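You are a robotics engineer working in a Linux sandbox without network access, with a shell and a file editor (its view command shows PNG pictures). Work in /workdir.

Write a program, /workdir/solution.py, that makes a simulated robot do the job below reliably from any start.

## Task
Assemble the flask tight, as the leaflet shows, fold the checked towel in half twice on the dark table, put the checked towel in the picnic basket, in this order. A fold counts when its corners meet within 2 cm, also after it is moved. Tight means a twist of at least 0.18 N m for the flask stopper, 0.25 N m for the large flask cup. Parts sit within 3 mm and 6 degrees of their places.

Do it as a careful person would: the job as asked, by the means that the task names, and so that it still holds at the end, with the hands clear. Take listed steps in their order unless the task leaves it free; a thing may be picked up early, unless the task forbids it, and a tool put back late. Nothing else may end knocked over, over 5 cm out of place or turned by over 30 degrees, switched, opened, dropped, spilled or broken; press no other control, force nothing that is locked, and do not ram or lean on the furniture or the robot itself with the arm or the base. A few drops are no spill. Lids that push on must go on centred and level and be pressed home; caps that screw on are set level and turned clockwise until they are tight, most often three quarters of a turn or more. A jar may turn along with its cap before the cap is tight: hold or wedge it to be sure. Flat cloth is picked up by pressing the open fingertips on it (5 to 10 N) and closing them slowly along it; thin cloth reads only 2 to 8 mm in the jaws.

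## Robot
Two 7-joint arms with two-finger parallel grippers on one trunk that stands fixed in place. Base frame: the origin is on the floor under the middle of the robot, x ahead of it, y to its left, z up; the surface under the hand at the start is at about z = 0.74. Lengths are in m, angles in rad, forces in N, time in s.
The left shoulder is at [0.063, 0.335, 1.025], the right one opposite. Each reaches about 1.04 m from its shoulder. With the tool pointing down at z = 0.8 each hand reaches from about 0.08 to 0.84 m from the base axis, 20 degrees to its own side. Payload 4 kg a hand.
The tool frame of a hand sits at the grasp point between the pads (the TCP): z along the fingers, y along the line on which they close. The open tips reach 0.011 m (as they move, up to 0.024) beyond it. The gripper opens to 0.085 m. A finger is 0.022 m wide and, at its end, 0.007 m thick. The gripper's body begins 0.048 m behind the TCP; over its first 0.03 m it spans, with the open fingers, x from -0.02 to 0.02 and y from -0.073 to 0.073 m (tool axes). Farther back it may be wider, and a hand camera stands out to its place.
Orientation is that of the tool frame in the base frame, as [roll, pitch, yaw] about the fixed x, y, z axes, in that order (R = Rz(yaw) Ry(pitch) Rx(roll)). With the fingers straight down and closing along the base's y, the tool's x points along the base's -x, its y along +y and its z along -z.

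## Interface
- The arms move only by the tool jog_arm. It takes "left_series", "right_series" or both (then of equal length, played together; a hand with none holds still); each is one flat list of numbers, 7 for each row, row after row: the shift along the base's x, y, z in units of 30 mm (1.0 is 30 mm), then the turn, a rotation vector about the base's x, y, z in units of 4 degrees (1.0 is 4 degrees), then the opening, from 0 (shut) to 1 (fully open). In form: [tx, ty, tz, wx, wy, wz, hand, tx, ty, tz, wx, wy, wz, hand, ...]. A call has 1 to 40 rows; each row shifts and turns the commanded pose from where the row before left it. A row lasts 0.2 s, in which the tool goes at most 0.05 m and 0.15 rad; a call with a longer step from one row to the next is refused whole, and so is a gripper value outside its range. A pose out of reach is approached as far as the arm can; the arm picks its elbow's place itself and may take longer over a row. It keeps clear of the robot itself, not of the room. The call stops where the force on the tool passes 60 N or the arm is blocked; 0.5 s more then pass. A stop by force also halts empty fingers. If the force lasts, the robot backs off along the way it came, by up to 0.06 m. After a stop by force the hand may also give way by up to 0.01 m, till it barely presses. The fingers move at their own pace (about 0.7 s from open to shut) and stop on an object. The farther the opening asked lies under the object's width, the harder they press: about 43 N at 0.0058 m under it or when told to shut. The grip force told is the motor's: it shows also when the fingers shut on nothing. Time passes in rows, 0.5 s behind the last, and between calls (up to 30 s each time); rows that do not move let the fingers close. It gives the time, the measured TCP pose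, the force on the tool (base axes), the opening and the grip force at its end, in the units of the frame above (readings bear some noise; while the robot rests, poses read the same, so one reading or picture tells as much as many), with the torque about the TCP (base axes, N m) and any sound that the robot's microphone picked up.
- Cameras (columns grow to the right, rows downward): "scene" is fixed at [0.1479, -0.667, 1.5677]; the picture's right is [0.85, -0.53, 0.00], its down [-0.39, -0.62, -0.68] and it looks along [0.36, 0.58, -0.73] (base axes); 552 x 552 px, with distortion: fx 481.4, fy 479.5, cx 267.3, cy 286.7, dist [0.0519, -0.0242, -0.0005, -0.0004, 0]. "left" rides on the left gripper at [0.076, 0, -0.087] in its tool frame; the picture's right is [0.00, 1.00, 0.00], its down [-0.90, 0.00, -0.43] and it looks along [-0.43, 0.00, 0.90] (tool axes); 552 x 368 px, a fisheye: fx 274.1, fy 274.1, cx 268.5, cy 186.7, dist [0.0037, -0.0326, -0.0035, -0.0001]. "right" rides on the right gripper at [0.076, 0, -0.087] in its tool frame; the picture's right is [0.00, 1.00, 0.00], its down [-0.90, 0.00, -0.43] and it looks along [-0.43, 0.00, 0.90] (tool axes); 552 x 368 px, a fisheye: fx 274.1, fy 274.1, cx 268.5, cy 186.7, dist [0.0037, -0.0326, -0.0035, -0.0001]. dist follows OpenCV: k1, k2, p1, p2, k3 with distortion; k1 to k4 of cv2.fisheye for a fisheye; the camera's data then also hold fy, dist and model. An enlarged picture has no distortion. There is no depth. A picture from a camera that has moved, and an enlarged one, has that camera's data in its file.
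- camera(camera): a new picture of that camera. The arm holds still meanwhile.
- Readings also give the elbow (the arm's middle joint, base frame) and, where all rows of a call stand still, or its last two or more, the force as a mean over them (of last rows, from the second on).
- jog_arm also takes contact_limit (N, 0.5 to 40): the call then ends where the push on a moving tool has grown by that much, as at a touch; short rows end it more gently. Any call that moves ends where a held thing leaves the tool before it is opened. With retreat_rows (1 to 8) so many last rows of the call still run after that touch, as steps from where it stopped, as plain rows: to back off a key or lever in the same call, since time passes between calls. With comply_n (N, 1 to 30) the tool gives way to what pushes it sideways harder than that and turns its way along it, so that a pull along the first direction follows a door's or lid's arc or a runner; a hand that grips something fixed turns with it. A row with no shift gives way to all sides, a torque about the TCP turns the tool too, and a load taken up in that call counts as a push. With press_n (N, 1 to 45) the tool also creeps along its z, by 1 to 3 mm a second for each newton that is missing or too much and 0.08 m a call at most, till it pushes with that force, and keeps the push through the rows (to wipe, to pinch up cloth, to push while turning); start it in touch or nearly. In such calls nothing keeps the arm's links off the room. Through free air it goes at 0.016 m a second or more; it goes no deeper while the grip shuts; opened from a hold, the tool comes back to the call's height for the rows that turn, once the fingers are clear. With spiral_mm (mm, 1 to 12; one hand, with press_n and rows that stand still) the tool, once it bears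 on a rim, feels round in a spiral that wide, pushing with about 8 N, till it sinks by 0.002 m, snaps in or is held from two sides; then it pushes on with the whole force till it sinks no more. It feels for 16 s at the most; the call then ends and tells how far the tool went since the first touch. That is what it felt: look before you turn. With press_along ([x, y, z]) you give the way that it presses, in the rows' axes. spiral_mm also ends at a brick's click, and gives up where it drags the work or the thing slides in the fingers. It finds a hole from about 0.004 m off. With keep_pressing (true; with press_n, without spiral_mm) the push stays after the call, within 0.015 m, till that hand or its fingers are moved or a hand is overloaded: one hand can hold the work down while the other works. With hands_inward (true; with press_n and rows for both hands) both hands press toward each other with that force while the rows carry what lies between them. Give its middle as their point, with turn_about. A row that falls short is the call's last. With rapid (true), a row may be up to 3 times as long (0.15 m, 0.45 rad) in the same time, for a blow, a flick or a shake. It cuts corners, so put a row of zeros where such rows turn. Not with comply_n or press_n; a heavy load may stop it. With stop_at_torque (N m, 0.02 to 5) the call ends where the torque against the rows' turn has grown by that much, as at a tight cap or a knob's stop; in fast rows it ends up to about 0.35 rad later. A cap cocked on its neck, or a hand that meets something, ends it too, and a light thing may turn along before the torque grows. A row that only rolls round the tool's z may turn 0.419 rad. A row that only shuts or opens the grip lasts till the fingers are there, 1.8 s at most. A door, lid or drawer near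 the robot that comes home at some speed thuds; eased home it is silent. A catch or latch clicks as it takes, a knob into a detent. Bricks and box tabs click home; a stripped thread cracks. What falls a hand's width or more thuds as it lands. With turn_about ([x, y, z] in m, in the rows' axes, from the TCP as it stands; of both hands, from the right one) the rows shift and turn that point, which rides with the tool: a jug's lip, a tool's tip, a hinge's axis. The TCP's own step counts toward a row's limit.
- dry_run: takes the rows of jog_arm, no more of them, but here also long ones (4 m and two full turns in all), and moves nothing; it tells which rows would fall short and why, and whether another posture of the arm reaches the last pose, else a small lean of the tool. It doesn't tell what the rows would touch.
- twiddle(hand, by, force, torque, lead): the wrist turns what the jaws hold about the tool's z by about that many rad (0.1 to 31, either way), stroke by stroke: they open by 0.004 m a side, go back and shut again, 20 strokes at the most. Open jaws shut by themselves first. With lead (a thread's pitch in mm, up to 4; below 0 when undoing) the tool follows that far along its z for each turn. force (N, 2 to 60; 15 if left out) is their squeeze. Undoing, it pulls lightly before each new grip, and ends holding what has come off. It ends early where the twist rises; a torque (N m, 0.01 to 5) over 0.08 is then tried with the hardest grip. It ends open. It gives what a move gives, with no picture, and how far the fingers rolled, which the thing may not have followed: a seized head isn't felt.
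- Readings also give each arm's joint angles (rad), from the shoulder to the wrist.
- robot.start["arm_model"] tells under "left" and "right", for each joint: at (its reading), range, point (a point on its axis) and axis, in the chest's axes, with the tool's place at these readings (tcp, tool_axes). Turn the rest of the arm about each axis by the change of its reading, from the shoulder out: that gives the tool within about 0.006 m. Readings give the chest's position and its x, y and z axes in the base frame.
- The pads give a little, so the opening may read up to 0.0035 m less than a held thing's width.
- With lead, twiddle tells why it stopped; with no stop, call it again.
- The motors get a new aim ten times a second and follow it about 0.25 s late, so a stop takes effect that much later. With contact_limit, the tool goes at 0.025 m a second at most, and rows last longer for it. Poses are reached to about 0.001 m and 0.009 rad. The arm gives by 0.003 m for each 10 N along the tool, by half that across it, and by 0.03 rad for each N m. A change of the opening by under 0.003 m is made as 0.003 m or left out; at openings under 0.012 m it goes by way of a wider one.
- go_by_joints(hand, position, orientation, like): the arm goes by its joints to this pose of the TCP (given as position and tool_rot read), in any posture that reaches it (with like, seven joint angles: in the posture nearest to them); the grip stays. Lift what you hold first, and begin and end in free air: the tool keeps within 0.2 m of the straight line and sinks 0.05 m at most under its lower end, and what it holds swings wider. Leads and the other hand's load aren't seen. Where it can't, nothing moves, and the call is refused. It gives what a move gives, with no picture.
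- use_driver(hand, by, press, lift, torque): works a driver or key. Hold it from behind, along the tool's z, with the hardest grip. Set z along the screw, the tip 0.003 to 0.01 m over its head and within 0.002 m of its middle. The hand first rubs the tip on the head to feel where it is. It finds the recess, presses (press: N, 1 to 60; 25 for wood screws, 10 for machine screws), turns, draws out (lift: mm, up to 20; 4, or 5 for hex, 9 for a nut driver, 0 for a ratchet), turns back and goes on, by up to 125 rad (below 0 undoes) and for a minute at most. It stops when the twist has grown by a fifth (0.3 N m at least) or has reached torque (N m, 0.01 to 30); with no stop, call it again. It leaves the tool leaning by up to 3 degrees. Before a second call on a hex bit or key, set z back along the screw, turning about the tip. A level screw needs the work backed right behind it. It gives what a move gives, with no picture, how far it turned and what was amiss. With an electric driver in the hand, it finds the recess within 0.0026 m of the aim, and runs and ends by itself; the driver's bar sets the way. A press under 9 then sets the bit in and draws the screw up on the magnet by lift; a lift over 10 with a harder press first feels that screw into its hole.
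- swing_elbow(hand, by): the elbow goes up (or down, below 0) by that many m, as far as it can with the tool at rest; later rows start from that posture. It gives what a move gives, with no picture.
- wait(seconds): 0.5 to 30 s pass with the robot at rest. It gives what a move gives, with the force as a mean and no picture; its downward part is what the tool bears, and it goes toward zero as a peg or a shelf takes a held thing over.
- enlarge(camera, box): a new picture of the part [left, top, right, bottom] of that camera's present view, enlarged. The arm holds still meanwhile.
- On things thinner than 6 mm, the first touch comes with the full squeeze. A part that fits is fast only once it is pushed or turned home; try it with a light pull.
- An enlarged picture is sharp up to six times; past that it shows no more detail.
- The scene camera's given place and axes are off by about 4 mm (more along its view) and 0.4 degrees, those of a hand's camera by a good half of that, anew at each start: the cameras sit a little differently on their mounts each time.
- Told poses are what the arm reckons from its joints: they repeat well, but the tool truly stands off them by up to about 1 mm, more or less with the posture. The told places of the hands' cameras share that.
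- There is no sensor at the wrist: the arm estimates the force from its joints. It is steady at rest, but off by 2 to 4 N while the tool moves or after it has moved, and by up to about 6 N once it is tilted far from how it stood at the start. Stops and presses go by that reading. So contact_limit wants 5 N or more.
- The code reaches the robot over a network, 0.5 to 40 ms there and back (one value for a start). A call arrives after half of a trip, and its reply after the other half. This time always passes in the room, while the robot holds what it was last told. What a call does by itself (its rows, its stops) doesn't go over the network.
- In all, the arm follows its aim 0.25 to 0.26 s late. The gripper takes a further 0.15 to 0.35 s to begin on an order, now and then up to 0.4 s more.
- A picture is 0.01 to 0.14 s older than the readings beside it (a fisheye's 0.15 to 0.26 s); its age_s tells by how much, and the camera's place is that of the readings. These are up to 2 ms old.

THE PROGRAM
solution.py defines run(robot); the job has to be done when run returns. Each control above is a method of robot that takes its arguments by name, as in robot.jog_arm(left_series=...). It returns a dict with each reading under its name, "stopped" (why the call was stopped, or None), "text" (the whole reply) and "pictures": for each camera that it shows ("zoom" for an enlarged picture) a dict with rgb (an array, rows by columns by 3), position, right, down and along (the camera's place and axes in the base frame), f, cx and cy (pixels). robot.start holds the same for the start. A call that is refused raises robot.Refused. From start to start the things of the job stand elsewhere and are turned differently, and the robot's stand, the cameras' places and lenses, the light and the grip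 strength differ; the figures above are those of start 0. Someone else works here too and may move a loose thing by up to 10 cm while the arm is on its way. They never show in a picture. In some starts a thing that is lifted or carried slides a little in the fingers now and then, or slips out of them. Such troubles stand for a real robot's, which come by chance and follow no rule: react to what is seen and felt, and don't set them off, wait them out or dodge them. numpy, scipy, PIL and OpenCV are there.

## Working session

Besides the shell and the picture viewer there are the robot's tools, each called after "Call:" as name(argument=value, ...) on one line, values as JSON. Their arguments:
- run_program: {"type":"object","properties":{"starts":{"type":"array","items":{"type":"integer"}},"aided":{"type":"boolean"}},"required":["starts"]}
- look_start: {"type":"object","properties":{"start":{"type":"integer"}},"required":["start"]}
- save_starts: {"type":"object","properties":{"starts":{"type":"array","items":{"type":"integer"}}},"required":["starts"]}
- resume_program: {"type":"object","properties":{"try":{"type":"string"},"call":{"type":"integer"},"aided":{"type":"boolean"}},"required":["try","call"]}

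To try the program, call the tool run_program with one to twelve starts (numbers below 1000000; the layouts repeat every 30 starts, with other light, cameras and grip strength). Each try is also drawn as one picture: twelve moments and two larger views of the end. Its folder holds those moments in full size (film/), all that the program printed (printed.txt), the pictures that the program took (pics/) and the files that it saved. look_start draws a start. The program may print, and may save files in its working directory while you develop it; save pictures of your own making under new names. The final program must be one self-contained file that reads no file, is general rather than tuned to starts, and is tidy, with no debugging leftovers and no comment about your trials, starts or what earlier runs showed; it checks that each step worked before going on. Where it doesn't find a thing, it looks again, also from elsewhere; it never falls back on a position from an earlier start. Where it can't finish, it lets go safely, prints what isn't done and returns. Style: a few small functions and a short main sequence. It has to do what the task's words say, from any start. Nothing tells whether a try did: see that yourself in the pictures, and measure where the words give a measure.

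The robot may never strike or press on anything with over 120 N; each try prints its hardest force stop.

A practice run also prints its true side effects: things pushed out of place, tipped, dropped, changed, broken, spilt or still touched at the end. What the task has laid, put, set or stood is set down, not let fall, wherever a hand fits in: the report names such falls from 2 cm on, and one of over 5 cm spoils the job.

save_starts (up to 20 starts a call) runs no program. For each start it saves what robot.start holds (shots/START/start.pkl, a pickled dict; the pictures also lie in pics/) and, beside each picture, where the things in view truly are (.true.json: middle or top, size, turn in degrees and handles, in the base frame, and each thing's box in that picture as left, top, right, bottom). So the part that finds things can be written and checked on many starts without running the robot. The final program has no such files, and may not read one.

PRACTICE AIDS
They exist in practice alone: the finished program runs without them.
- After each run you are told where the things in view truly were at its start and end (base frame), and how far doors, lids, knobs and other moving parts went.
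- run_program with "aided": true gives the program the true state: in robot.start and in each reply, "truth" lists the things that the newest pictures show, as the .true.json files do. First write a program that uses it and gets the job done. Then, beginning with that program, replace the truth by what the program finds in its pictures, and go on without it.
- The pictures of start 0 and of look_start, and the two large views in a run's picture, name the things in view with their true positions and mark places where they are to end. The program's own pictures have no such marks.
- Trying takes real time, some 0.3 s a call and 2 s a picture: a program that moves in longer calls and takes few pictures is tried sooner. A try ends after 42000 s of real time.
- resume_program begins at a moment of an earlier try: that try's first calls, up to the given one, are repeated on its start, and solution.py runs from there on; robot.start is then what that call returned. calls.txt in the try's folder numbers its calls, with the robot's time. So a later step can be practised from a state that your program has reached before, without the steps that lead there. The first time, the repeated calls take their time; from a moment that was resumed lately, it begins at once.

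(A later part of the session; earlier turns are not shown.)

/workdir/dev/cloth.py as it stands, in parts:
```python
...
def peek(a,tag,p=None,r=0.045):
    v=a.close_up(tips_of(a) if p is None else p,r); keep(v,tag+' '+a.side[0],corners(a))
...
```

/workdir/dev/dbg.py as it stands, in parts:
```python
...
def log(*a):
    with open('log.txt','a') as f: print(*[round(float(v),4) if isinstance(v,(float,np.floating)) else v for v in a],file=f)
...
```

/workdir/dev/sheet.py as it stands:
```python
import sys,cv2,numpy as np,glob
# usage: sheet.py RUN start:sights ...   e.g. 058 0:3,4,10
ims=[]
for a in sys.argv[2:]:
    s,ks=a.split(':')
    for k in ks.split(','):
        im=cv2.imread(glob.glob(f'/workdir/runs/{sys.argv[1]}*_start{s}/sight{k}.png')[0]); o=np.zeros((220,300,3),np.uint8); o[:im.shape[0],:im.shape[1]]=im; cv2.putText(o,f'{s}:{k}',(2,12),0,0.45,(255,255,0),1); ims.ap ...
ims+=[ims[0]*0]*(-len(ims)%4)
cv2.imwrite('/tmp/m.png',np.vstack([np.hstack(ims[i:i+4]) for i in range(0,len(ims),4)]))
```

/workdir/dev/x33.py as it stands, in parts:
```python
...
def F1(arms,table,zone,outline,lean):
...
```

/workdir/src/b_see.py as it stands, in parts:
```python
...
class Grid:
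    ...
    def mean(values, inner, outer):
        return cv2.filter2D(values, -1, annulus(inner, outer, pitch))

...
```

View /tmp/m1.png

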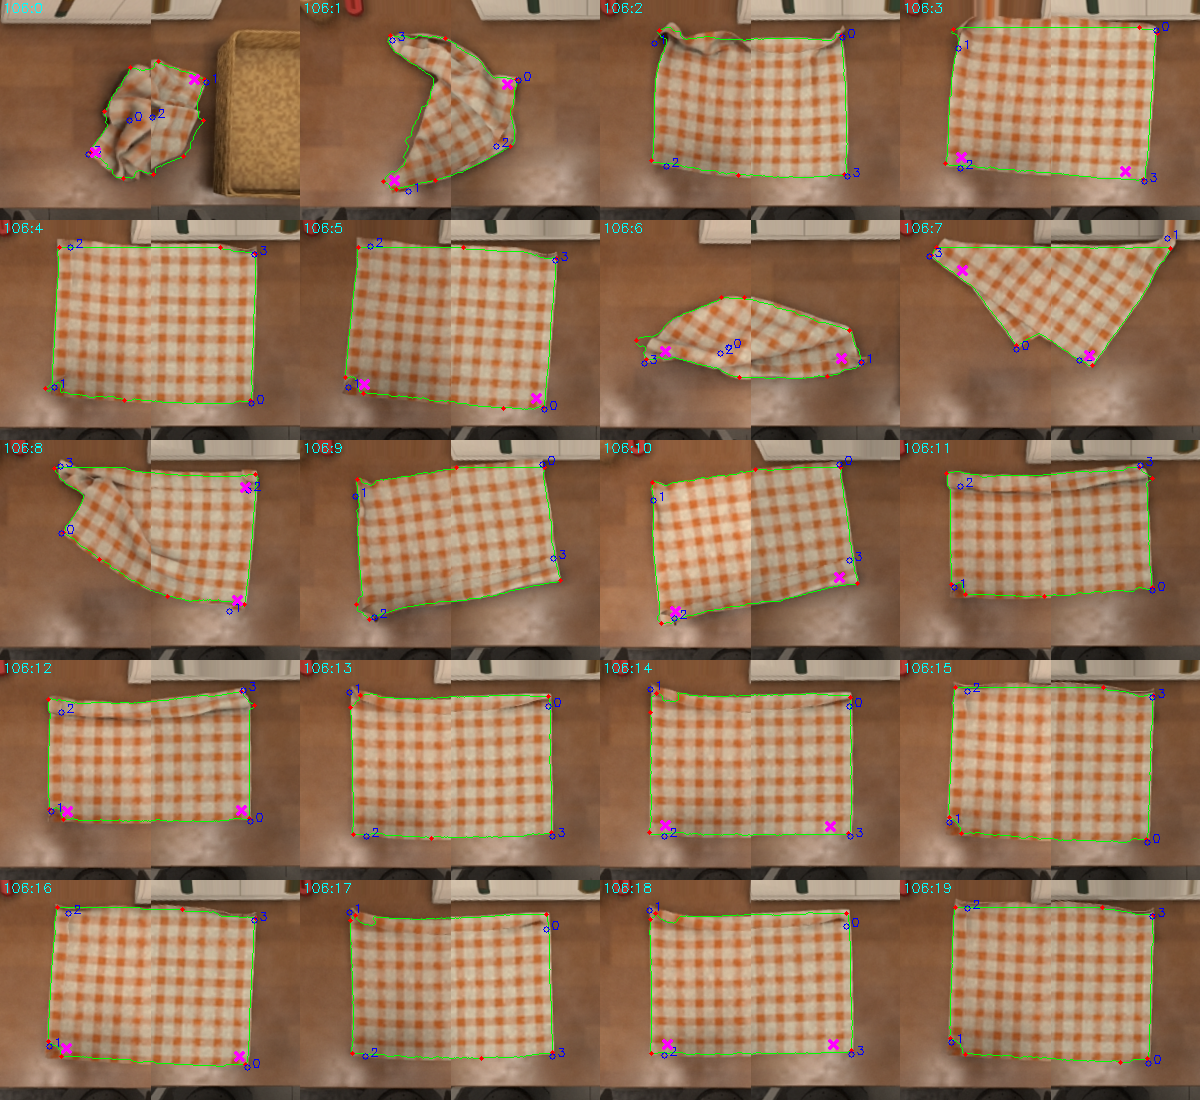

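```bash
cd /workdir && cat > dev/seq.py <<'E'
# compact history of the sights: size, and what was done after each
import sys,re,glob
for d in sorted(glob.glob('runs/%s_start*'%sys.argv[1])):
    out=[]
    for l in open(d+'/log.txt'):
        m=re.match(r'SIGHT (\d+) size \[\s*(\d+)\.\s+(\d+)\.\] area ([\d.]+) miss \[(-?\d+), (-?\d+), (-?\d+), (-?\d+)',l)
        if m: out.append(' %s:%sx%s'%(m[1],m[2],m[3])+('[%s,%s]'%(m[5],m[6]) if int(m[3])>418 and float(m[4])>0.8 else ''))
        elif 'taut' in l: out.append('T%d'%(1000*float(l.split()[1])))
        elif 'stroked' in l and out[-1]!='s': out.append('s')
        elif l.startswith('MISHAP'): out.append('!')
        elif l.startswith('FLAT'): out.append(' F1')
        elif l.startswith('REDO'): out.append(' |')
    print(d[-3:],''.join(out))
E
python3 dev/seq.py 080
```

```text
100  0:226x177T341 1:204x404T188 2:284x444[32,11]T361 3:271x447T357 4:287x468[9,6]T348 5:272x432[4,3] 6:268x432[6,3] F1 7:160x438 8:223x160 9:214x178 | 10:215x180 11:182x157 12:148x248T205 13:232x159! 14:234x161! 15:225x167! 16:249x165T225 17:279x185T290 18:285x220T256 19:304x227T193 20:296x430s 21:268x445[3,-4]T375 22:267x431T344
103  0:224x196T392 1:250x446T188 2:309x427[34,3]T277 3:335x317T238 4:289x428[8,3]s 5:314x431[7,4] 6:312x432[7,3] F1 7:194x462 | 8:199x461T362 9:310x434[11,9]s 10:314x436[-2,8] F1 11:160x440 12:218x164 13:217x162 | 14:222x168 15:167x181 16:189x210T208 17:196x276T235 18:308x226T359 19:267x434s 20:266x441T345 21:300x436[-3,23]s 22:299x438[4,7] F1 23:159x445 24:225x164 25:212x164 |
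106  0:254x187T286 1:310x260T313 2:293x391s 3:306x412T330 4:314x414s 5:316x404T361! 6:158x448T418 7:236x478T317 8:265x408T224 9:282x412s 10:286x407T331 11:254x412s 12:260x412T350 13:290x402s 14:286x404T336 15:309x402s 16:310x404T344 17:288x403s 18:283x405T330 19:309x402s 20:312x403! 21:313x403s
109  0:248x180T350 1:242x374T281 2:295x296T245 3:332x300T340 4:188x418T170 5:234x423T359 6:307x434[6,4] 7:309x429[7,4] F1 8:162x434 9:221x162 10:255x174 | 11:253x166 12:158x214T264 13:278x253T221 14:257x420T321 15:283x404T363
111  0:231x200T402 1:269x368T410 2:220x430T512 3:228x508T338 4:320x435[13,12]s 5:318x440[2,10] 6:344x439[4,7] F1 7:161x438 8:223x168 9:250x168 | 10:233x177 11:175x232T272 12:339x171T333 13:411x285T246 14:318x431[22,5]s 15:316x439[20,5]T334 16:318x435[12,9]s 17:332x438[3,9]T354 18:288x438[17,4]s 19:281x437[19,4]T338 20:318x435[-2,6] F1 21:161x442 22:225x164 23:256x180 |
112 
114  0:230x187! 1:228x192! 2:230x188T393 3:226x410! 4:226x400T361 5:243x393T514 6:236x414T483 7:174x464T290 8:348x243T425 9:212x482T389 10:285x440s 11:306x437[14,3]T356 12:289x442[7,7] 13:293x442[3,5] F1 14:157x448 15:224x165 16:232x161 | 17:228x162 18:178x343T260 19:315x320T267 20:310x434[-5,13]s 21:311x436[4,14]T356
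117  0:224x199T377 1:252x436T357 2:314x431[8,3] 3:313x434[8,3] F1 4:159x436 | 5:153x218 6:159x218T205 7:236x223T218 8:254x242T297 9:332x165T241 10:339x168T218 11:328x175T289 12:328x195T337 13:222x472T195 14:287x422[-10,7]s 15:283x434[3,9] F1 16:181x452 | 17:181x456T352 18:263x433T385
119  0:241x210T428 1:258x456T252 2:322x433[9,1] 3:321x435[9,4]T362! 4:206x409T467 5:228x478T249! 6:142x276! 7:138x280! 8:144x280! 9:142x296! 10:146x316T277 11:336x239T315 12:308x422! 13:214x333T455 14:228x462! 15:222x464T457
t93 !!!!!!!!!!!!!!!!!!!!!!!!!!!!!!!!!!!!!!!!
t94  0:206x227T271 1:304x325T311 2:369x308T255 3:313x442[-4,3] 4:313x439[2,3] F1 5:172x442 | 6:172x442T343 7:120x436T366 8:222x442T361 9:292x436[3,3] F1 10:163x432 11:223x161 12:259x165 | 13:279x186 14:195x304T200 15:300x300T251 16:314x420[5,20]s 17:318x441[5,18]T344 18:316x431[20,5]s 19:316x435[2,3] F1 20:159x440 21:235x167 | 22:234x167 23:214x270T395 24:198x478T478
t98  0:235x183T345 1:224x432T315 2:266x364! 3:264x352! 4:265x400T168 5:329x316T391 6:290x436T309 7:382x315T294 8:380x266! 9:382x267T369 10:384x309T293 11:363x314T253 12:322x430[-7,5]s 13:308x481[-3,6]T352 14:310x429[4,5] 15:311x429[4,3] F1
```

```bash
cd /workdir && cat > dev/dscan.py <<'E'
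import sys,re,glob,json,numpy as np
def C(l): return np.array(json.loads(re.search(r'(\[\[.*?\]\])',l)[1]),float)
n=np.linalg.norm
for d in sorted(glob.glob('runs/%s_start*'%sys.argv[1])):
    out=[]; o=None
    for l in open(d+'/log.txt'):
        if l.startswith('ATTEMPT'): out=[d[-3:]+'.'+' '.join(l.split()[1:9]).replace('kind ','k').replace('lean ','').replace('roll ','')]; o=None; R=0
        if l.startswith('REDO') and len(out)>1: print(' '.join(out))
        if '[[' not in l: continue
        c=C(l)
        if l.startswith('FLAT'): o=np.argsort(-c[:,1]); o=sorted(o[:2],key=lambda i:c[i,0])+sorted(o[2:],key=lambda i:-c[i,0])
        if o is None: continue
        c=c[o]; outer,inner=n(c[0,:2]-c[3,:2]),n(c[1,:2]-c[2,:2])
        if l.startswith('STRIP'): base=outer,inner; out.append('F1 %s'%((c[[0,3]]-c[[1,2]])[:,:2].astype(int).tolist())+'\n     ')
        m=re.match(r'\s+d:(\w+)',l)
        if m: out.append('%s %d/%d'%(m[1],base[0]-outer,base[1]-inner))
        if l.strip().startswith('turned'): z=c[:,2]-c[:,2].mean(); y=c[:,1]-c[:,1].mean(); out.append('\n      hang z %s y %s'%(z.round().astype(int),y.round().astype(int)))
        if l.startswith('RESULT'):
            R+=1
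            if R>1: c[:,:2]-=c[:,:2].mean(0); out.append('\n      %s '%['F2 ','end'][R-2]+' '.join('%3.0f%4.0f%3.0f,'%tuple(p) for p in c))
E
python3 dev/dscan.py 080
```

```text
100.0 k0 0.0 0.0 0.35 F1 [[-4, 3], [-7, 4]]
      pinched 14/14 s55 14/15 s75 24/25 clamped 87/86 
      hang z [ 4 -2 -5  3] y [-6  6  0  0] 
      F2   -1  -2 15,   0   1  3,  -3   0  1,   4   1  1, 
      end   0   2 22,   0   1  8,   6  -3  6,  -6  -1  6,Traceback (most recent call last):
  File "/workdir/dev/dscan.py", line 10, in <module>
    c=C(l)
  File "/workdir/dev/dscan.py", line 2, in C
    def C(l): return np.array(json.loads(re.search(r'(\[\[.*?\]\])',l)[1]),float)
                     ~~~~~~~~^^^^^^^^^^^^^^^^^^^^^^^^^^^^^^^^^^^^^^^^^^^^^^^^^^^^
ValueError: setting an array element with a sequence. The requested array has an inhomogeneous shape after 1 dimensions. The detected shape was (3,) + inhomogeneous part.
```

```bash
cd /workdir && python3 dev/sheet.py 080 103:5,6,7,22 117:14,15,16,3 94:4,5,19,20 100:11,12,13,16 100:17,18,19,20 && cp /tmp/m.png /tmp/m1.png
```

```text
(no output)
```

View /tmp/m1.png

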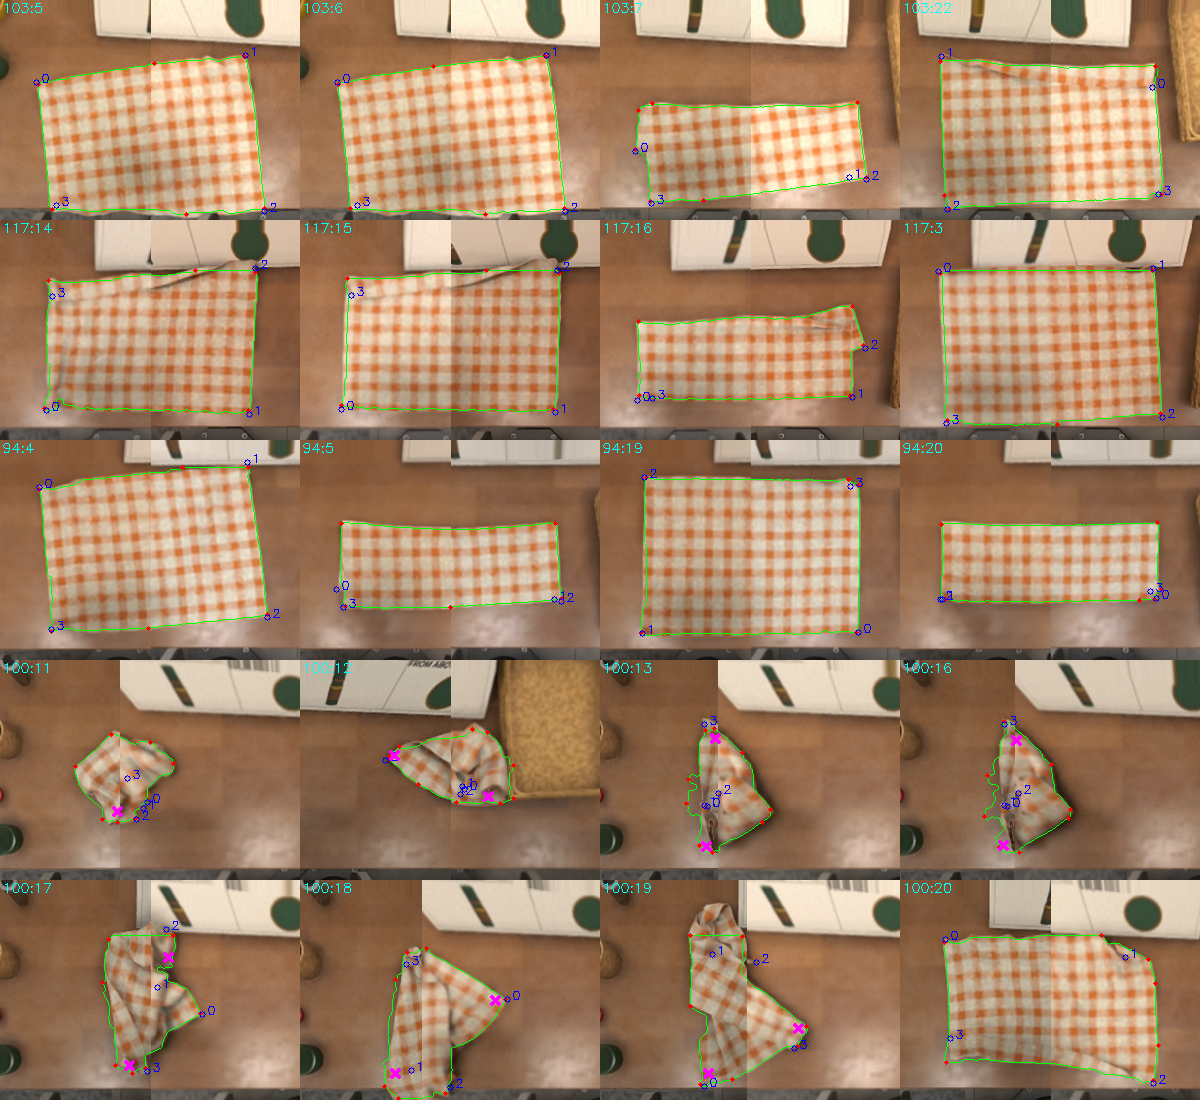

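```bash
cd /workdir && sed -i "s/if '\[\[' not in l: continue/if ' real ' not in l or '[[' not in l: continue/" dev/dscan.py && python3 dev/dscan.py 080
```

```text
100.0 k0 0.0 0.0 0.35 F1 [[-4, 3], [-7, 4]]
      pinched 14/14 s55 14/15 s75 24/25 clamped 87/86 
      hang z [ 4 -2 -5  3] y [-6  6  0  0] 
      F2   -1  -2 15,   0   1  3,  -3   0  1,   4   1  1, 
      end   0   2 22,   0   1  8,   6  -3  6,  -6  -1  6,
103.1 k0 0.4 0.0 -0.1 F1 [[0, -1], [0, 8]]
      pinched 10/9 s55 9/8 s75 18/18 clamped 59/59 
      hang z [  5   0 -10   5] y [ 0 -4  9 -6] 
      F2    2  -5 17,  -2  -3  1,  -5   5  3,   4   3  1, 
      end  -2   5 23,   0   5  6,   6  -3  8,  -4  -6  6,
103.2 k1 0.0 0.0 -0.5 F1 [[-5, -1], [2, 12]]
      pinched 33/30 s55 40/39 guided 56/53 s75 63/63 clamped 96/91 
      hang z [  4   0 -16  11] y [  9   3  -3 -10] 
      F2    2   6 23,   3  -0 13, -12   2 16,   6  -8  5, 
      end  -8  -2 28,  -5  -0 21,  14  -2 24,  -0   4  9,
109.0 k1 0.0 0.0 -0.1 F1 [[-2, -8], [-6, -1]]
      pinched 19/20 s55 17/19 guided 47/46 s75 49/49 clamped 88/86 
      hang z [ 4 -6 -3  6] y [  8   1   2 -10] 
      F2    4   2  4,  -6  -0  1,  -6   4  1,   8  -6  1, 
      end  -6   3  7,   7  -1  6,   8  -6  6,  -8   4  6,
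111.0 k1 0.4 0.0 -0.5 F1 [[1, 1], [-3, 2]]
      pinched 10/10 s55 9/8 guided 36/35 s75 39/38 clamped 73/69 
      hang z [10 -5 -7  2] y [  7   0 -12   5] 
      F2   16   9  1,  -2   0  7,  -8  -6  5,  -6  -4  8, 
      end -10 -14  6,   3   0 17,   8  12  7,  -1   2 26,
111.1 k2 0.0 0.45 0.35 F1 [[-1, 3], [-6, 7]]
      pinched 10/11 s55 10/10 s80 20/23 back 21/23 clamped 90/83 
      hang z [ 6 -2 -8  4] y [-6  5  3 -1] 
      F2   14   6  1,  -6  -3  2,  -9  -2  6,   2  -2 14, 
      end -12 -12  6,   6   2  6,  10   5 15,  -2   5 21,
114.0 k3 0.0 0.45 -0.5 F1 [[-7, 3], [-5, 5]]
      pinched 8/9 s55 7/9 up 28/30 back 28/29 clamped 58/60 
      hang z [ 6  2 -6 -3] y [ 8 -1 -8  2] 
      F2    1  -1 23,   3   2 18,  -2  -3  4,  -1   1  2, 
      end -63   1 13,  15  -7 15,  27   1 10,  21   5  9,
117.0 k2 0.0 0.45 -0.5 F1 [[-2, -8], [-6, -2]]
      pinched 8/7 s55 8/8 s80 8/8 back 8/8 clamped 60/31
t94.1 k1 0.4 0.45 0.35 F1 [[0, 3], [-5, 3]]
      pinched 14/14 s55 11/11 guided 32/32 s75 33/34 clamped 60/62 
      hang z [ 3 -5 -4  6] y [-7  6  4 -2] 
      F2   -0  -4  5,  -4   0  2,  -2   3  1,   6   0  1, 
      end   2   4 10,   8  -2  7,   4  -2  6, -13  -0  6,
t94.2 k2 0.0 0.45 -0.1 F1 [[1, -3], [-15, -11]]
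      pinched 12/15 s55 12/14 s80 20/23 back 20/23 clamped 58/61 
      hang z [ 18   6 -10 -14] y [-2 -1  9 -7] 
      F2   10   6 20,   6   2  7,  -6   8  3, -10 -16  1,
```

```bash
cd /workdir && python3 - <<'E'
import cv2,numpy as np
def tiles(s,ks):
    im=cv2.imread(f'runs/080_start{s}/peek.png'); return [im[k//4*300:k//4*300+300,k%4*300:k%4*300+300] for k in ks]
t=tiles(114,[0,1,2,3])+tiles(100,[0,1,2])+tiles(114,[4])+tiles(111,[0,1,2])+tiles(114,[5])
cv2.imwrite('/tmp/m1.png',np.vstack([np.hstack(t[i:i+4]) for i in range(0,12,4)]))
E
```

```text
(no output)
```

View /tmp/m1.png

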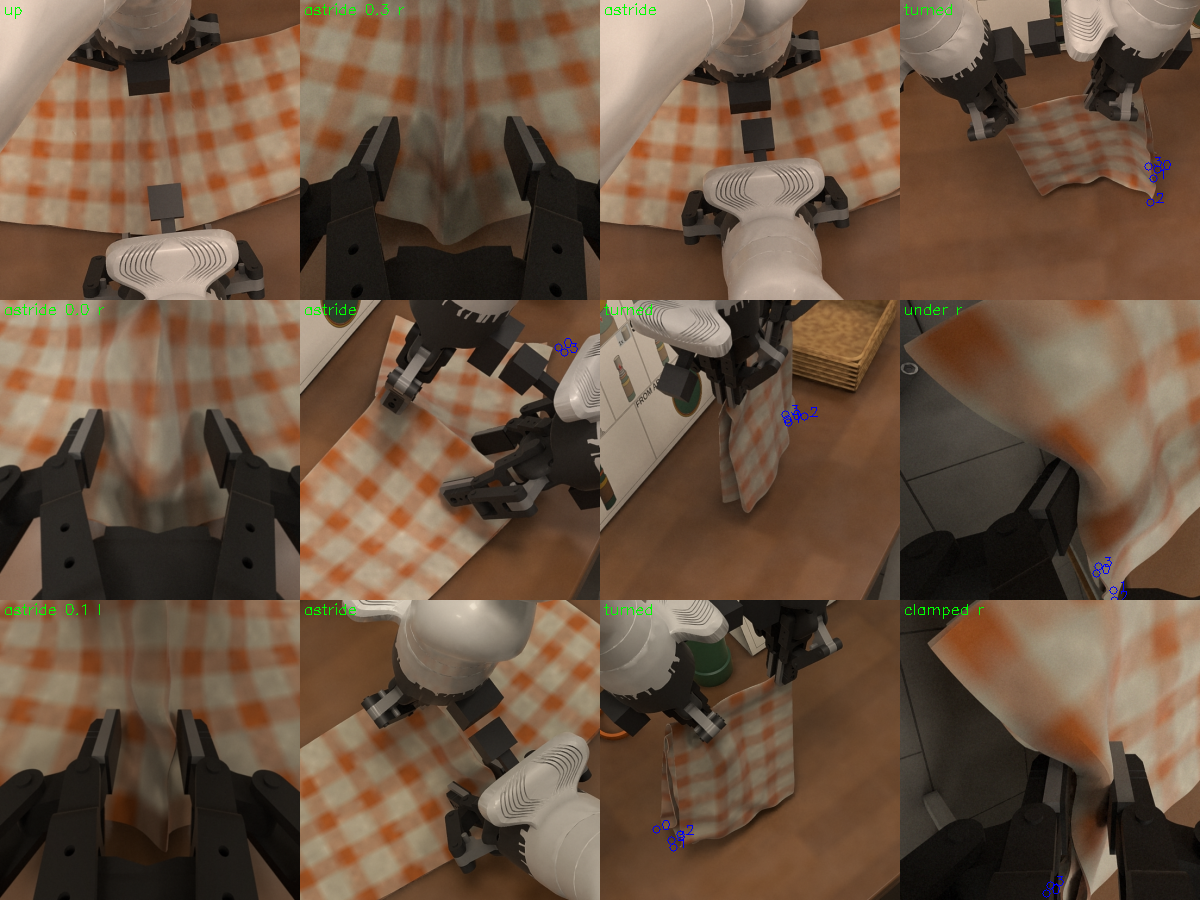

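```bash
cd /workdir && wc -l src/*.py dev/x33.py dev/cloth.py && cat mk.sh && cat src/f_towel.py
```

```text
   256 src/a_core.py
   236 src/b_see.py
   231 src/c_table.py
   487 src/d_flask.py
   368 src/e_cloth.py
   354 src/f_towel.py
    85 src/g_main.py
   118 dev/x33.py
    98 dev/cloth.py
  2233 total
#!/bin/sh
cat src/*.py dev/dbg.py "$@" > solution.py && python3 -m py_compile solution.py


# ---------------------------------------------------------------- spreading, folding and packing the towel

def spans(outline):
    """The towel's width at three distances from its near edge, and its depth at three places."""
    ahead, left, centre = outline.ahead, outline.left, outline.centre
    hem = outline.edge(centre, -ahead)
    return (np.array([outline.chord(hem + depth * ahead, left) for depth in (0.04, 0.13, 0.21)]),
            np.array([outline.chord(centre + out * outline.size[1] * left, ahead) for out in (-0.42, 0, 0.42)]))


def lies_open(outline):
    """Whether the towel shows its whole length and breadth, but for a far hem that may be turned back."""
    widths, depths = spans(outline)
    log("    widths", np.round(widths, 3), "depths", np.round(depths, 3))
    return np.all(np.abs(widths - LONG) < 0.012) and np.all((depths > 0.255) & (depths < SHORT + 0.012))


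def corners_clean(outline, slack):
    """Whether no corner is turned in. Those of a far hem that is turned back get smoothed in the first fold."""
    ends = (-1, 1) if spans(outline)[1][1] > SHORT - 0.018 else (-1,)
    return all(outline.corner(end, side)[1] < slack for end in ends for side in (1, -1))


def lies_narrow(outline):
    """Whether the towel lies as it would with a short hem turned over."""
    widths, depths = spans(outline)
    return 0.345 < widths.min() < LONG - 0.012 and np.ptp(widths) < 0.05 and np.median(depths) > 0.24


def hem_poses(arms, table, outline, first, second):
    """Poses in which the hands pinch the towel at two vertices, the left one's first; None if they can't.
    Jaws that close across a hem crease it, so they close along whatever may be a short hem if they can,
    and they keep off the very corners of a long one.
    A folded towel is pinched farther in, which takes its top layer only."""
    axis, inward = ABREAST + wrap(bearing(second - first) - ABREAST), outline.inward(first, second)
    inboard = (second - first) * 0.085 * (length(second - first) > 0.39)
    places = [outline.inside(vertex + 0.006 * inward, 0.035 if outline.folded else 0.015)
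              for vertex in (first + inboard, second - inboard)]
    across, along = (axis, axis + np.pi), (axis + np.pi / 2,) * 2
    for yaws, pitch in ((across if length(second - first) > SHORT + 0.035 else along, 0), (across, 0.35)):
        poses = {arm: stance(arm, table, at(xy, 0), yaw, pitch) for arm, xy, yaw in zip(arms, places, yaws)}
        if (all(pose is not None and length(pose[1][1:]) < 0.55 for pose in poses.values())
                and length(places[1] - places[0]) > 0.18 and arms_gap(poses) > 0.17):
            return poses
    return None


def best_poses(arms, table, outline, luck):
    """Poses for both hands at the ends of a long hem, or what comes nearest to that; None if there are none."""
    def merit(first, second):
        aslant = abs(wrap(bearing(second - first) - ABREAST))
        return outline.hem_likeness(first, second) - 2 * (first[0] + second[0]) - 0.1 * aslant + luck()

    pairs = [(first, second) for first in outline.vertices for second in outline.vertices
             if length(first - second) > 0.2 and first[1] - second[1] > -0.2 * length(first - second)]
    pairs.sort(key=lambda pair: -merit(*pair))
    return next(filter(None, (hem_poses(arms, table, outline, *pair) for pair in pairs[:12])), None)


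def end_poses(arms, table, outline, side):
    """Poses for both hands at the ends of the left (1) or the right (-1) short hem, or None."""
    corners = [outline.corner(end, side)[0] for end in (side, -side)]
    return hem_poses(arms, table, outline, *corners) or hem_poses(arms, table, outline, *corners[::-1])


def spread_once(arms, table, zone, outline, luck, by_end):
    """Lay the towel out anew with both hands or, if it is too small a heap for that, pinch it with one."""
    poses = by_end and end_poses(arms, table, outline, by_end) or best_poses(arms, table, outline, luck)
    if poses is None:
        tip = max(outline.vertices, key=lambda vertex: outline.corner_likeness(vertex) + luck())
        xy = outline.inside(tip, 0.035 if outline.folded else 0.02)
        arm, other = sorted(arms, key=lambda arm: length(xy - arm.shoulder[:2]))
        rest(other, table)
        poses = {arm: stance(arm, table, at(xy, 0), bearing(xy - arm.shoulder[:2]))}
    mark([pose[0] for pose in poses.values() if pose])
    approach(poses)
    pinch(poses)
    if len(poses) == 2:
        carrier = Carrier(arms, table)
        by_far_hem = heading(carrier.axis + np.pi / 2) @ (outline.centre - carrier.middle) < 0
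        carrier.stretch(zone)
        if carrier.span > SHORT:
            carrier.lay(zone.y, SHORT, zone.far - 0.035)
        else:
            carrier.lay_sideways(zone, np.pi / 2 if by_far_hem and np.ptp(carrier.yaws) < 1 else -np.pi / 2)
        release(arms)


def shed(arms, table, zone):
    """If a hand still holds the towel, lay it out with that hand; end with both hands open."""
    keeper = holding(arms)[-1:]
    release([arm for arm in arms if arm not in keeper and arm.width == 0], BITE)
    for arm in keeper:
        trail(arm, arms[arms[0] is arm], table, zone)


def finger_pose(tip, attitude, width, side):
    """The pose that puts the left (1) or the right (-1) fingertip at this point."""
    return tip - tool_axes(attitude) @ [0, side * width / 2, tip_reach(width)], np.array(attitude, float)


def stroke(arm, table, anchor, outward):
    """Press down and open the jaws so that one finger stays at the anchor and the other wipes outward."""
    widths, attitude = np.linspace(0.013, JAWS, 13), [wrap(bearing(outward) + arm.winding * np.pi / 2), 0, 0]
    poses = [finger_pose(at(anchor, 0.01), attitude, width, -arm.winding) for width in widths]
    if not all(arm.reaches(*pose, 0.003) for pose in poses) or hand_room(table, poses[::12], JAWS) < 0:
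        return
    if length(arm.aim - poses[0][0]) > 0.15:
        approach({arm: poses[0]})
    arm.width = widths[0]
    follow({arm: [(poses[0][0] + height * UP, poses[0][1]) for height in (0.04, 0.015, 0)]}, pause=2)
    rows = arm.rows(poses[:1] * 5 + poses + poses[-1:] * 2, [widths[0]] * 5 + [*widths, JAWS, JAWS])
    arm.call("jog_arm", **{f"{arm.side}_series": rows}, press_n=6, press_along=[0, 0, -1])
    arm.width = JAWS
    arm.resync()
    st([arm], "stroked")
    lift([arm], 0.04)


def smooth(arms, table, outline, depths):
    """Stroke both ends of the towel outward at these distances from its near edge, to open a hem that is turned over."""
    for arm, outward in zip(arms, (outline.left, -outline.left)):
        hem = outline.edge(outline.centre + 0.13 * outward, -outline.ahead)
        for inner in (hem + depth * outline.ahead for depth in depths):
            stroke(arm, table, outline.edge(inner, outward) - (LONG - outline.chord(inner, outward) + 0.028) * outward, outward)


def open_corners(arms, table, outline):
    """Stroke those near corners outward that may be turned up; True if there were any."""
    turned = [(arm, -arm.winding) for arm in arms if outline.corner(-1, -arm.winding)[1] > 0.008]
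    for arm, side in turned:
        outward = (side * outline.left - outline.ahead) / np.sqrt(2)
        stroke(arm, table, outline.corner(-1, side)[0] - 0.06 * outward, outward)
    return bool(turned)


def spread_out(arms, table, zone, dice):
    """Lay the towel out again and again till it lies flat; returns its outline then."""
    stroked, smoothings = False, 0
    for done in range(40):
        try:
            outline = see_towel(arms, table, zone)
            is_open, narrow = lies_open(outline), lies_narrow(outline)
            if is_open and not stroked and open_corners(arms, table, outline):
                stroked = True
            elif is_open and corners_clean(outline, min(0.009 + 0.0004 * done, 0.014)):
                return outline
            elif narrow and not stroked:
                smooth(arms, table, outline, np.arange(0.02, 0.2, 0.04) if smoothings % 2 else (0.19, 0.11, 0.025))
                stroked, smoothings = True, smoothings + 1
            else:
                stroked, by_end = False, dice.choice((1, -1)) if narrow and smoothings % 4 == 0 else 0
                spread_once(arms, table, zone, outline, lambda: 0.03 * min(done, 12) * dice.normal(), by_end)
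        except Mishap as mishap:
            print(f"{mishap}; trying again")
            log("MISHAP", mishap)
        shed(arms, table, zone)
    raise Failure("the towel would not lie flat")


def fold_lengthwise(arms, table, zone, outline):
    """Pinch both ends of the long middle line, so that the halves hang together, and lay them down."""
    poses = {}
    for arm, side in zip(arms, (outline.left, -outline.left)):
        middle = outline.edge(outline.centre + 0.17 * side, -outline.ahead) + SHORT / 2 * outline.ahead
        poses[arm] = stance(arm, table, at(outline.edge(middle, side) - 0.014 * side, 0), bearing(-side))
    approach(poses)
    pinch(poses, 0.041)
    carrier = Carrier(arms, table)
    carrier.carry([(carrier.middle, SHORT / 2 + 0.01, carrier.axis)])
    carrier.lay(zone.y, SHORT / 2, np.clip(0.56, table.front + 0.2, zone.far - 0.07), 0.012)
    release(arms)


def fold_across(arms, table, zone, outline):
    """Raise the strip's short middle line from its far end, clamp the sloping ridge near the hems, and lift it level."""
    def on_ridge(arm, rise, slope, short=0.0, back=0.0):
        along, depth, pitch = holds[arm]
        attitude = np.array([yaw, pitch + slope, 0])
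        crest = at(hems - back * ahead, rise) + along * np.append(np.cos(slope) * ahead, np.sin(slope))
        return crest + (depth - short - tip_reach(0)) * tool_axes(attitude)[:, 2], attitude

    far, near = arms if zone.y > -0.03 else arms[::-1]
    middle = np.mean([outline.edge(outline.centre + 0.04 * outline.ahead, end) for end in (outline.left, -outline.left)], 0)
    fold = outline.edge(middle, outline.ahead) - 0.017 * outline.ahead
    hems = outline.edge(middle, -outline.ahead)
    ahead, yaw = (fold - hems) / length(fold - hems), bearing(fold - hems)
    holds = {far: (length(fold - hems), 0.02, -0.37), near: (0.04, 0.015, 0.15)}
    poses = {far: stance(far, table, at(fold, 0), yaw, -0.22), near: on_ridge(near, 0, 0.55, 0.07, 0.03)}
    approach(poses)
    pinch({far: poses[far]}, 0.046, 0.003)
    follow({far: [on_ridge(far, 0.002, slope) for slope in (0.3, 0.42, 0.55)]}, step=0.015)
    squeeze(far)
    near.width = 0.06
    follow({near: [on_ridge(near, 0.002, 0.55, short) for short in (0.055, 0)]}, step=0.02, pause=1)
    peek(near, "astride", r=0.07)
    near.grip(0)
    squeeze(near)
    st(arms, "clamped")
    if near.opening > 0.007:
        release(arms, 0.04)
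        raise Mishap("the ridge of the second fold came out double")
    stations = (0.035, 0.35), (0.1, 0.12), (LONG / 2 + 0.025, 0.12, 0, max(hems[0] - 0.42, 0))
    follow({arm: [on_ridge(arm, *station) for station in stations] for arm in arms}, step=0.02)
    carrier = Carrier(arms, table)
    carrier.keep_pitches()
    carrier.carry([(carrier.middle, LONG / 2 + 0.01, axis) for axis in (carrier.axis, ABREAST)], step=0.025, pause=2)
    rel(arms, "turned"); peek_scene(near, "turned", at(carrier.middle, 0.12), 0.17); log("    ", [np.round(1000 * (tips_of(a) - TABLE * UP)) for a in arms])
    carrier.lay(np.clip(0.05, zone.y, zone.y + 0.1), LONG / 2, table.front + 0.225, 0.006)
    release(arms)


def fits(outline, depth, width, slack):
    """Whether the towel is a rectangle of this size, with nothing sticking out by more than the slack."""
    log("    fits", outline.size - (depth, width), outline.area / (depth * width))
    excess = outline.size - (depth, width)
    return -0.01 < excess.min() and excess.max() < slack and -0.05 < outline.area / (depth * width) - 1 < 1.5 * slack


def fold_twice(arms, table, zone, dice, slack):
    """Spread the towel out and fold it in half both ways; returns its outline then."""
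    fold_lengthwise(arms, table, zone, spread_out(arms, table, zone, dice))
    outline = see_towel(arms, table, zone); gaps(arms[0])
    if not fits(outline, SHORT / 2, LONG, slack + 0.008):
        raise Mishap("the first fold came out askew")
    fold_across(arms, table, zone, outline)
    outline = see_towel(arms, table, zone); gaps(arms[0]); peek_scene(arms[0], "f2", at(outline.centre, 0), 0.15)
    if not fits(outline, LONG / 2 + 0.002, SHORT / 2, slack):
        raise Mishap("the second fold came out askew")
    return outline


def drift(before, after, wood, xy, most):
    """How far the checks round this place have moved toward the robot between two pictures from one place."""
    points = Grid(xy - [most + 0.03, 0.038], xy + [0.03, 0.038], 0.001).level(0.006)
    first, second = (tones(sample(view, points), wood)[..., 1] for view in (before, after))
    _, match, _, (column, row) = cv2.minMaxLoc(cv2.matchTemplate(second, first[-55:-5, 8:-8], cv2.TM_CCOEFF_NORMED))
    log("    drift", match, row - len(first) + 55, column - 8)
    if match < 0.5:
        raise Mishap("the towel went out of sight")
    return 0.001 * np.array([row - len(first) + 55, column - 8])


def push_out(arms, table, outline, overhang):
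    """Push the folded towel by its fold till its hems overhang the table's edge; returns the middle of the hems."""
    def behind(xy, height):
        return at(xy, height) - tip_reach(JAWS) * tool_axes(leaning)[:, 2], leaning

    pusher, watcher = arms
    hems, fold = (outline.edge(outline.centre, way * outline.ahead) for way in (-1, 1))
    leaning, looking = np.array([bearing(outline.ahead), 0.5, 0]), np.array([0, 0.3, 0])
    watcher.go(draw_in(watcher, lens_over(at((table.front + 0.12, hems[1] - 0.26), 0), looking, 0.36), looking), looking)
    if not follow({pusher: [behind(fold + out * outline.ahead, height)
                            for out, height in ((0.022, 0.08), (0.022, 0.02), (0.022, 0.007), (0.008, 0.007))]}, pause=2):
        raise Mishap("the hand did not get behind the towel")
    before = watcher.picture()
    for _ in range(8):
        step = min(hems[0] - table.front + overhang, 0.028)
        if step < 0.002:
            follow({pusher: [(pusher.aim + shift, leaning) for shift in ([0.015, 0, 0.003], [0.015, 0, 0.12])]})
            return hems
        pusher.go(pusher.aim - [step, 0, 0], step=0.008, pause=3)
        after = watcher.picture()
        hems, before = hems + drift(before, after, wood_colour(after), hems + [0.062, -0.025], step), after
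        rel(arms, "pushed %.0f" % (1000 * (hems[0] - table.front)))
    raise Mishap("the towel did not slide")


def clamp_hems(arm, table, y, roll, dip):
    """Get one finger under the overhanging hems, raise them and shut the jaws on all layers."""
    def lower_tip(out, height, width=JAWS):
        return finger_pose(at((table.front - out, y), height), attitude, width, -1)

    for lean in (0, 0.15, 0.3, 0.45):
        attitude = np.array([np.pi / 2, -lean, -roll])
        way = [lower_tip(*place) for place in ((0.045, 0.1), (0.042, 0), (0.034, -0.9 * dip), (0.006, -dip),
                                               (0.006, -0.7 * dip), (0.01, -0.3 * dip), (0.008, 0.003))]
        if all(arm.reaches(*pose, 0.005) for pose in way):
            break
    travel(arm, table, *way[0])
    if not follow({arm: way[1:]}, step=0.011):
        raise Mishap("the finger did not get under the towel")
    peek(arm, "under", at((table.front, y), 0), 0.06)
    widths = [*np.arange(0.075, 0, -0.01), 0, 0]
    poses = [lower_tip(0.008, 0.004, max(width, 0.004)) for width in widths]
    arm.call("jog_arm", **{f"{arm.side}_series": arm.rows(poses, widths)})
    arm.aim = poses[-1][0]
    arm.grip(0)
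    squeeze(arm)
    st([arm], "clamped"); peek(arm, "clamped", r=0.06)
    if not holding([arm], 0.0036):
        release([arm], 0.04)
        raise Mishap("the jaws missed a layer of the towel")


def lay_in_basket(arm, table):
    """Lift the clamped towel, draw it over the basket's near rim and along its floor."""
    def along_basket(stations):
        centre, angle = table.basket
        return [stance(arm, table, at(centre + along * heading(angle), height), angle - np.pi / 2, lean, -roll)
                for along, height, roll in stations]

    def carry(route, **options):
        if not follow({arm: route}, **options) or not holding([arm], 0.003):
            raise Mishap("the towel did not follow the hand")

    tips, (yaw, lean, roll) = tips_of(arm)[:2], arm.attitude
    carry([stance(arm, table, at(tips + [back, 0], height), yaw, lean, share * roll)
           for back, height, share in ((0.005, 0.04, 0.9), (0.05, 0.14, 0.4), (0.11, 0.22, 0), (0.11, 0.28, 0))], pause=2)
    rel([arm], "lifted"); peek_scene(arm, "lifted", tips_of(arm) - 0.1 * UP, 0.17)
    carry(along_basket([(-0.185, 0.28, 0)]), pause=3)
    table.set_basket(find_basket([arm.picture()]) or table.basket)
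    carry(along_basket([(-0.185, 0.28, 0), (-0.185, 0.22, 0)]), pause=2)
    carry(along_basket([(-0.13, 0.19, 0), (-0.03, 0.12, 0.1), (0.03, 0.06, 0.25), (0.072, 0.022, 0.35)]), step=0.02)
    gaps(arm); peek_scene(arm, "laid", at(table.basket[0], 0), 0.2)
    release([arm], 0.03)


def see_basket(arms, table):
    """The towel's outline as seen from above the basket and the share of it that lies inside, or (None, 0)."""
    rest(arms[0], table)
    (x, y), _ = table.basket
    try:
        outline = see_towel(arms[1:], table, Zone(x + BASKET[0] / 2 + 0.04, y))
    except Mishap:
        return None, 0
    return outline, table.in_basket(outline.grid.xy[outline.mask]).mean()


def pack(arms, table, outline, slack):
    """Take the folded towel by all its layers and lay it in the basket; the robot's stand may leave little room for that."""
    left, right = arms
    overhang, roll, dip = (0.03, 0.7, 0.036) if table.front > STAND + 0.09 else (0.026, 0.55, 0.02)
    hems = push_out(arms, table, outline, overhang)
    rest(left, table)
    clamp_hems(right, table, hems[1], roll, dip)
    lay_in_basket(right, table)
    outline, inside = see_basket(arms, table)
    log("    inside", inside); gaps(left); peek_scene(left, "end", at(table.basket[0], 0), 0.2)
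    if inside < 0.98 or not fits(outline, LONG / 2 + 0.002, SHORT / 2, slack):
        raise Mishap("the towel does not lie folded in the basket")


def fetch(arms, table, zone):
    """Bring the towel back to the zone if it is still held or lies in the basket."""
    shed(arms, table, zone)
    outline, inside = see_basket(arms, table)
    if inside > 0.15:
        poses = {arms[1]: stance(arms[1], table, at(outline.inside(outline.centre, 0.03), 0.008), table.basket[1] - np.pi / 2)}
        approach(poses)
        pinch(poses)
        shed(arms, table, zone)
```

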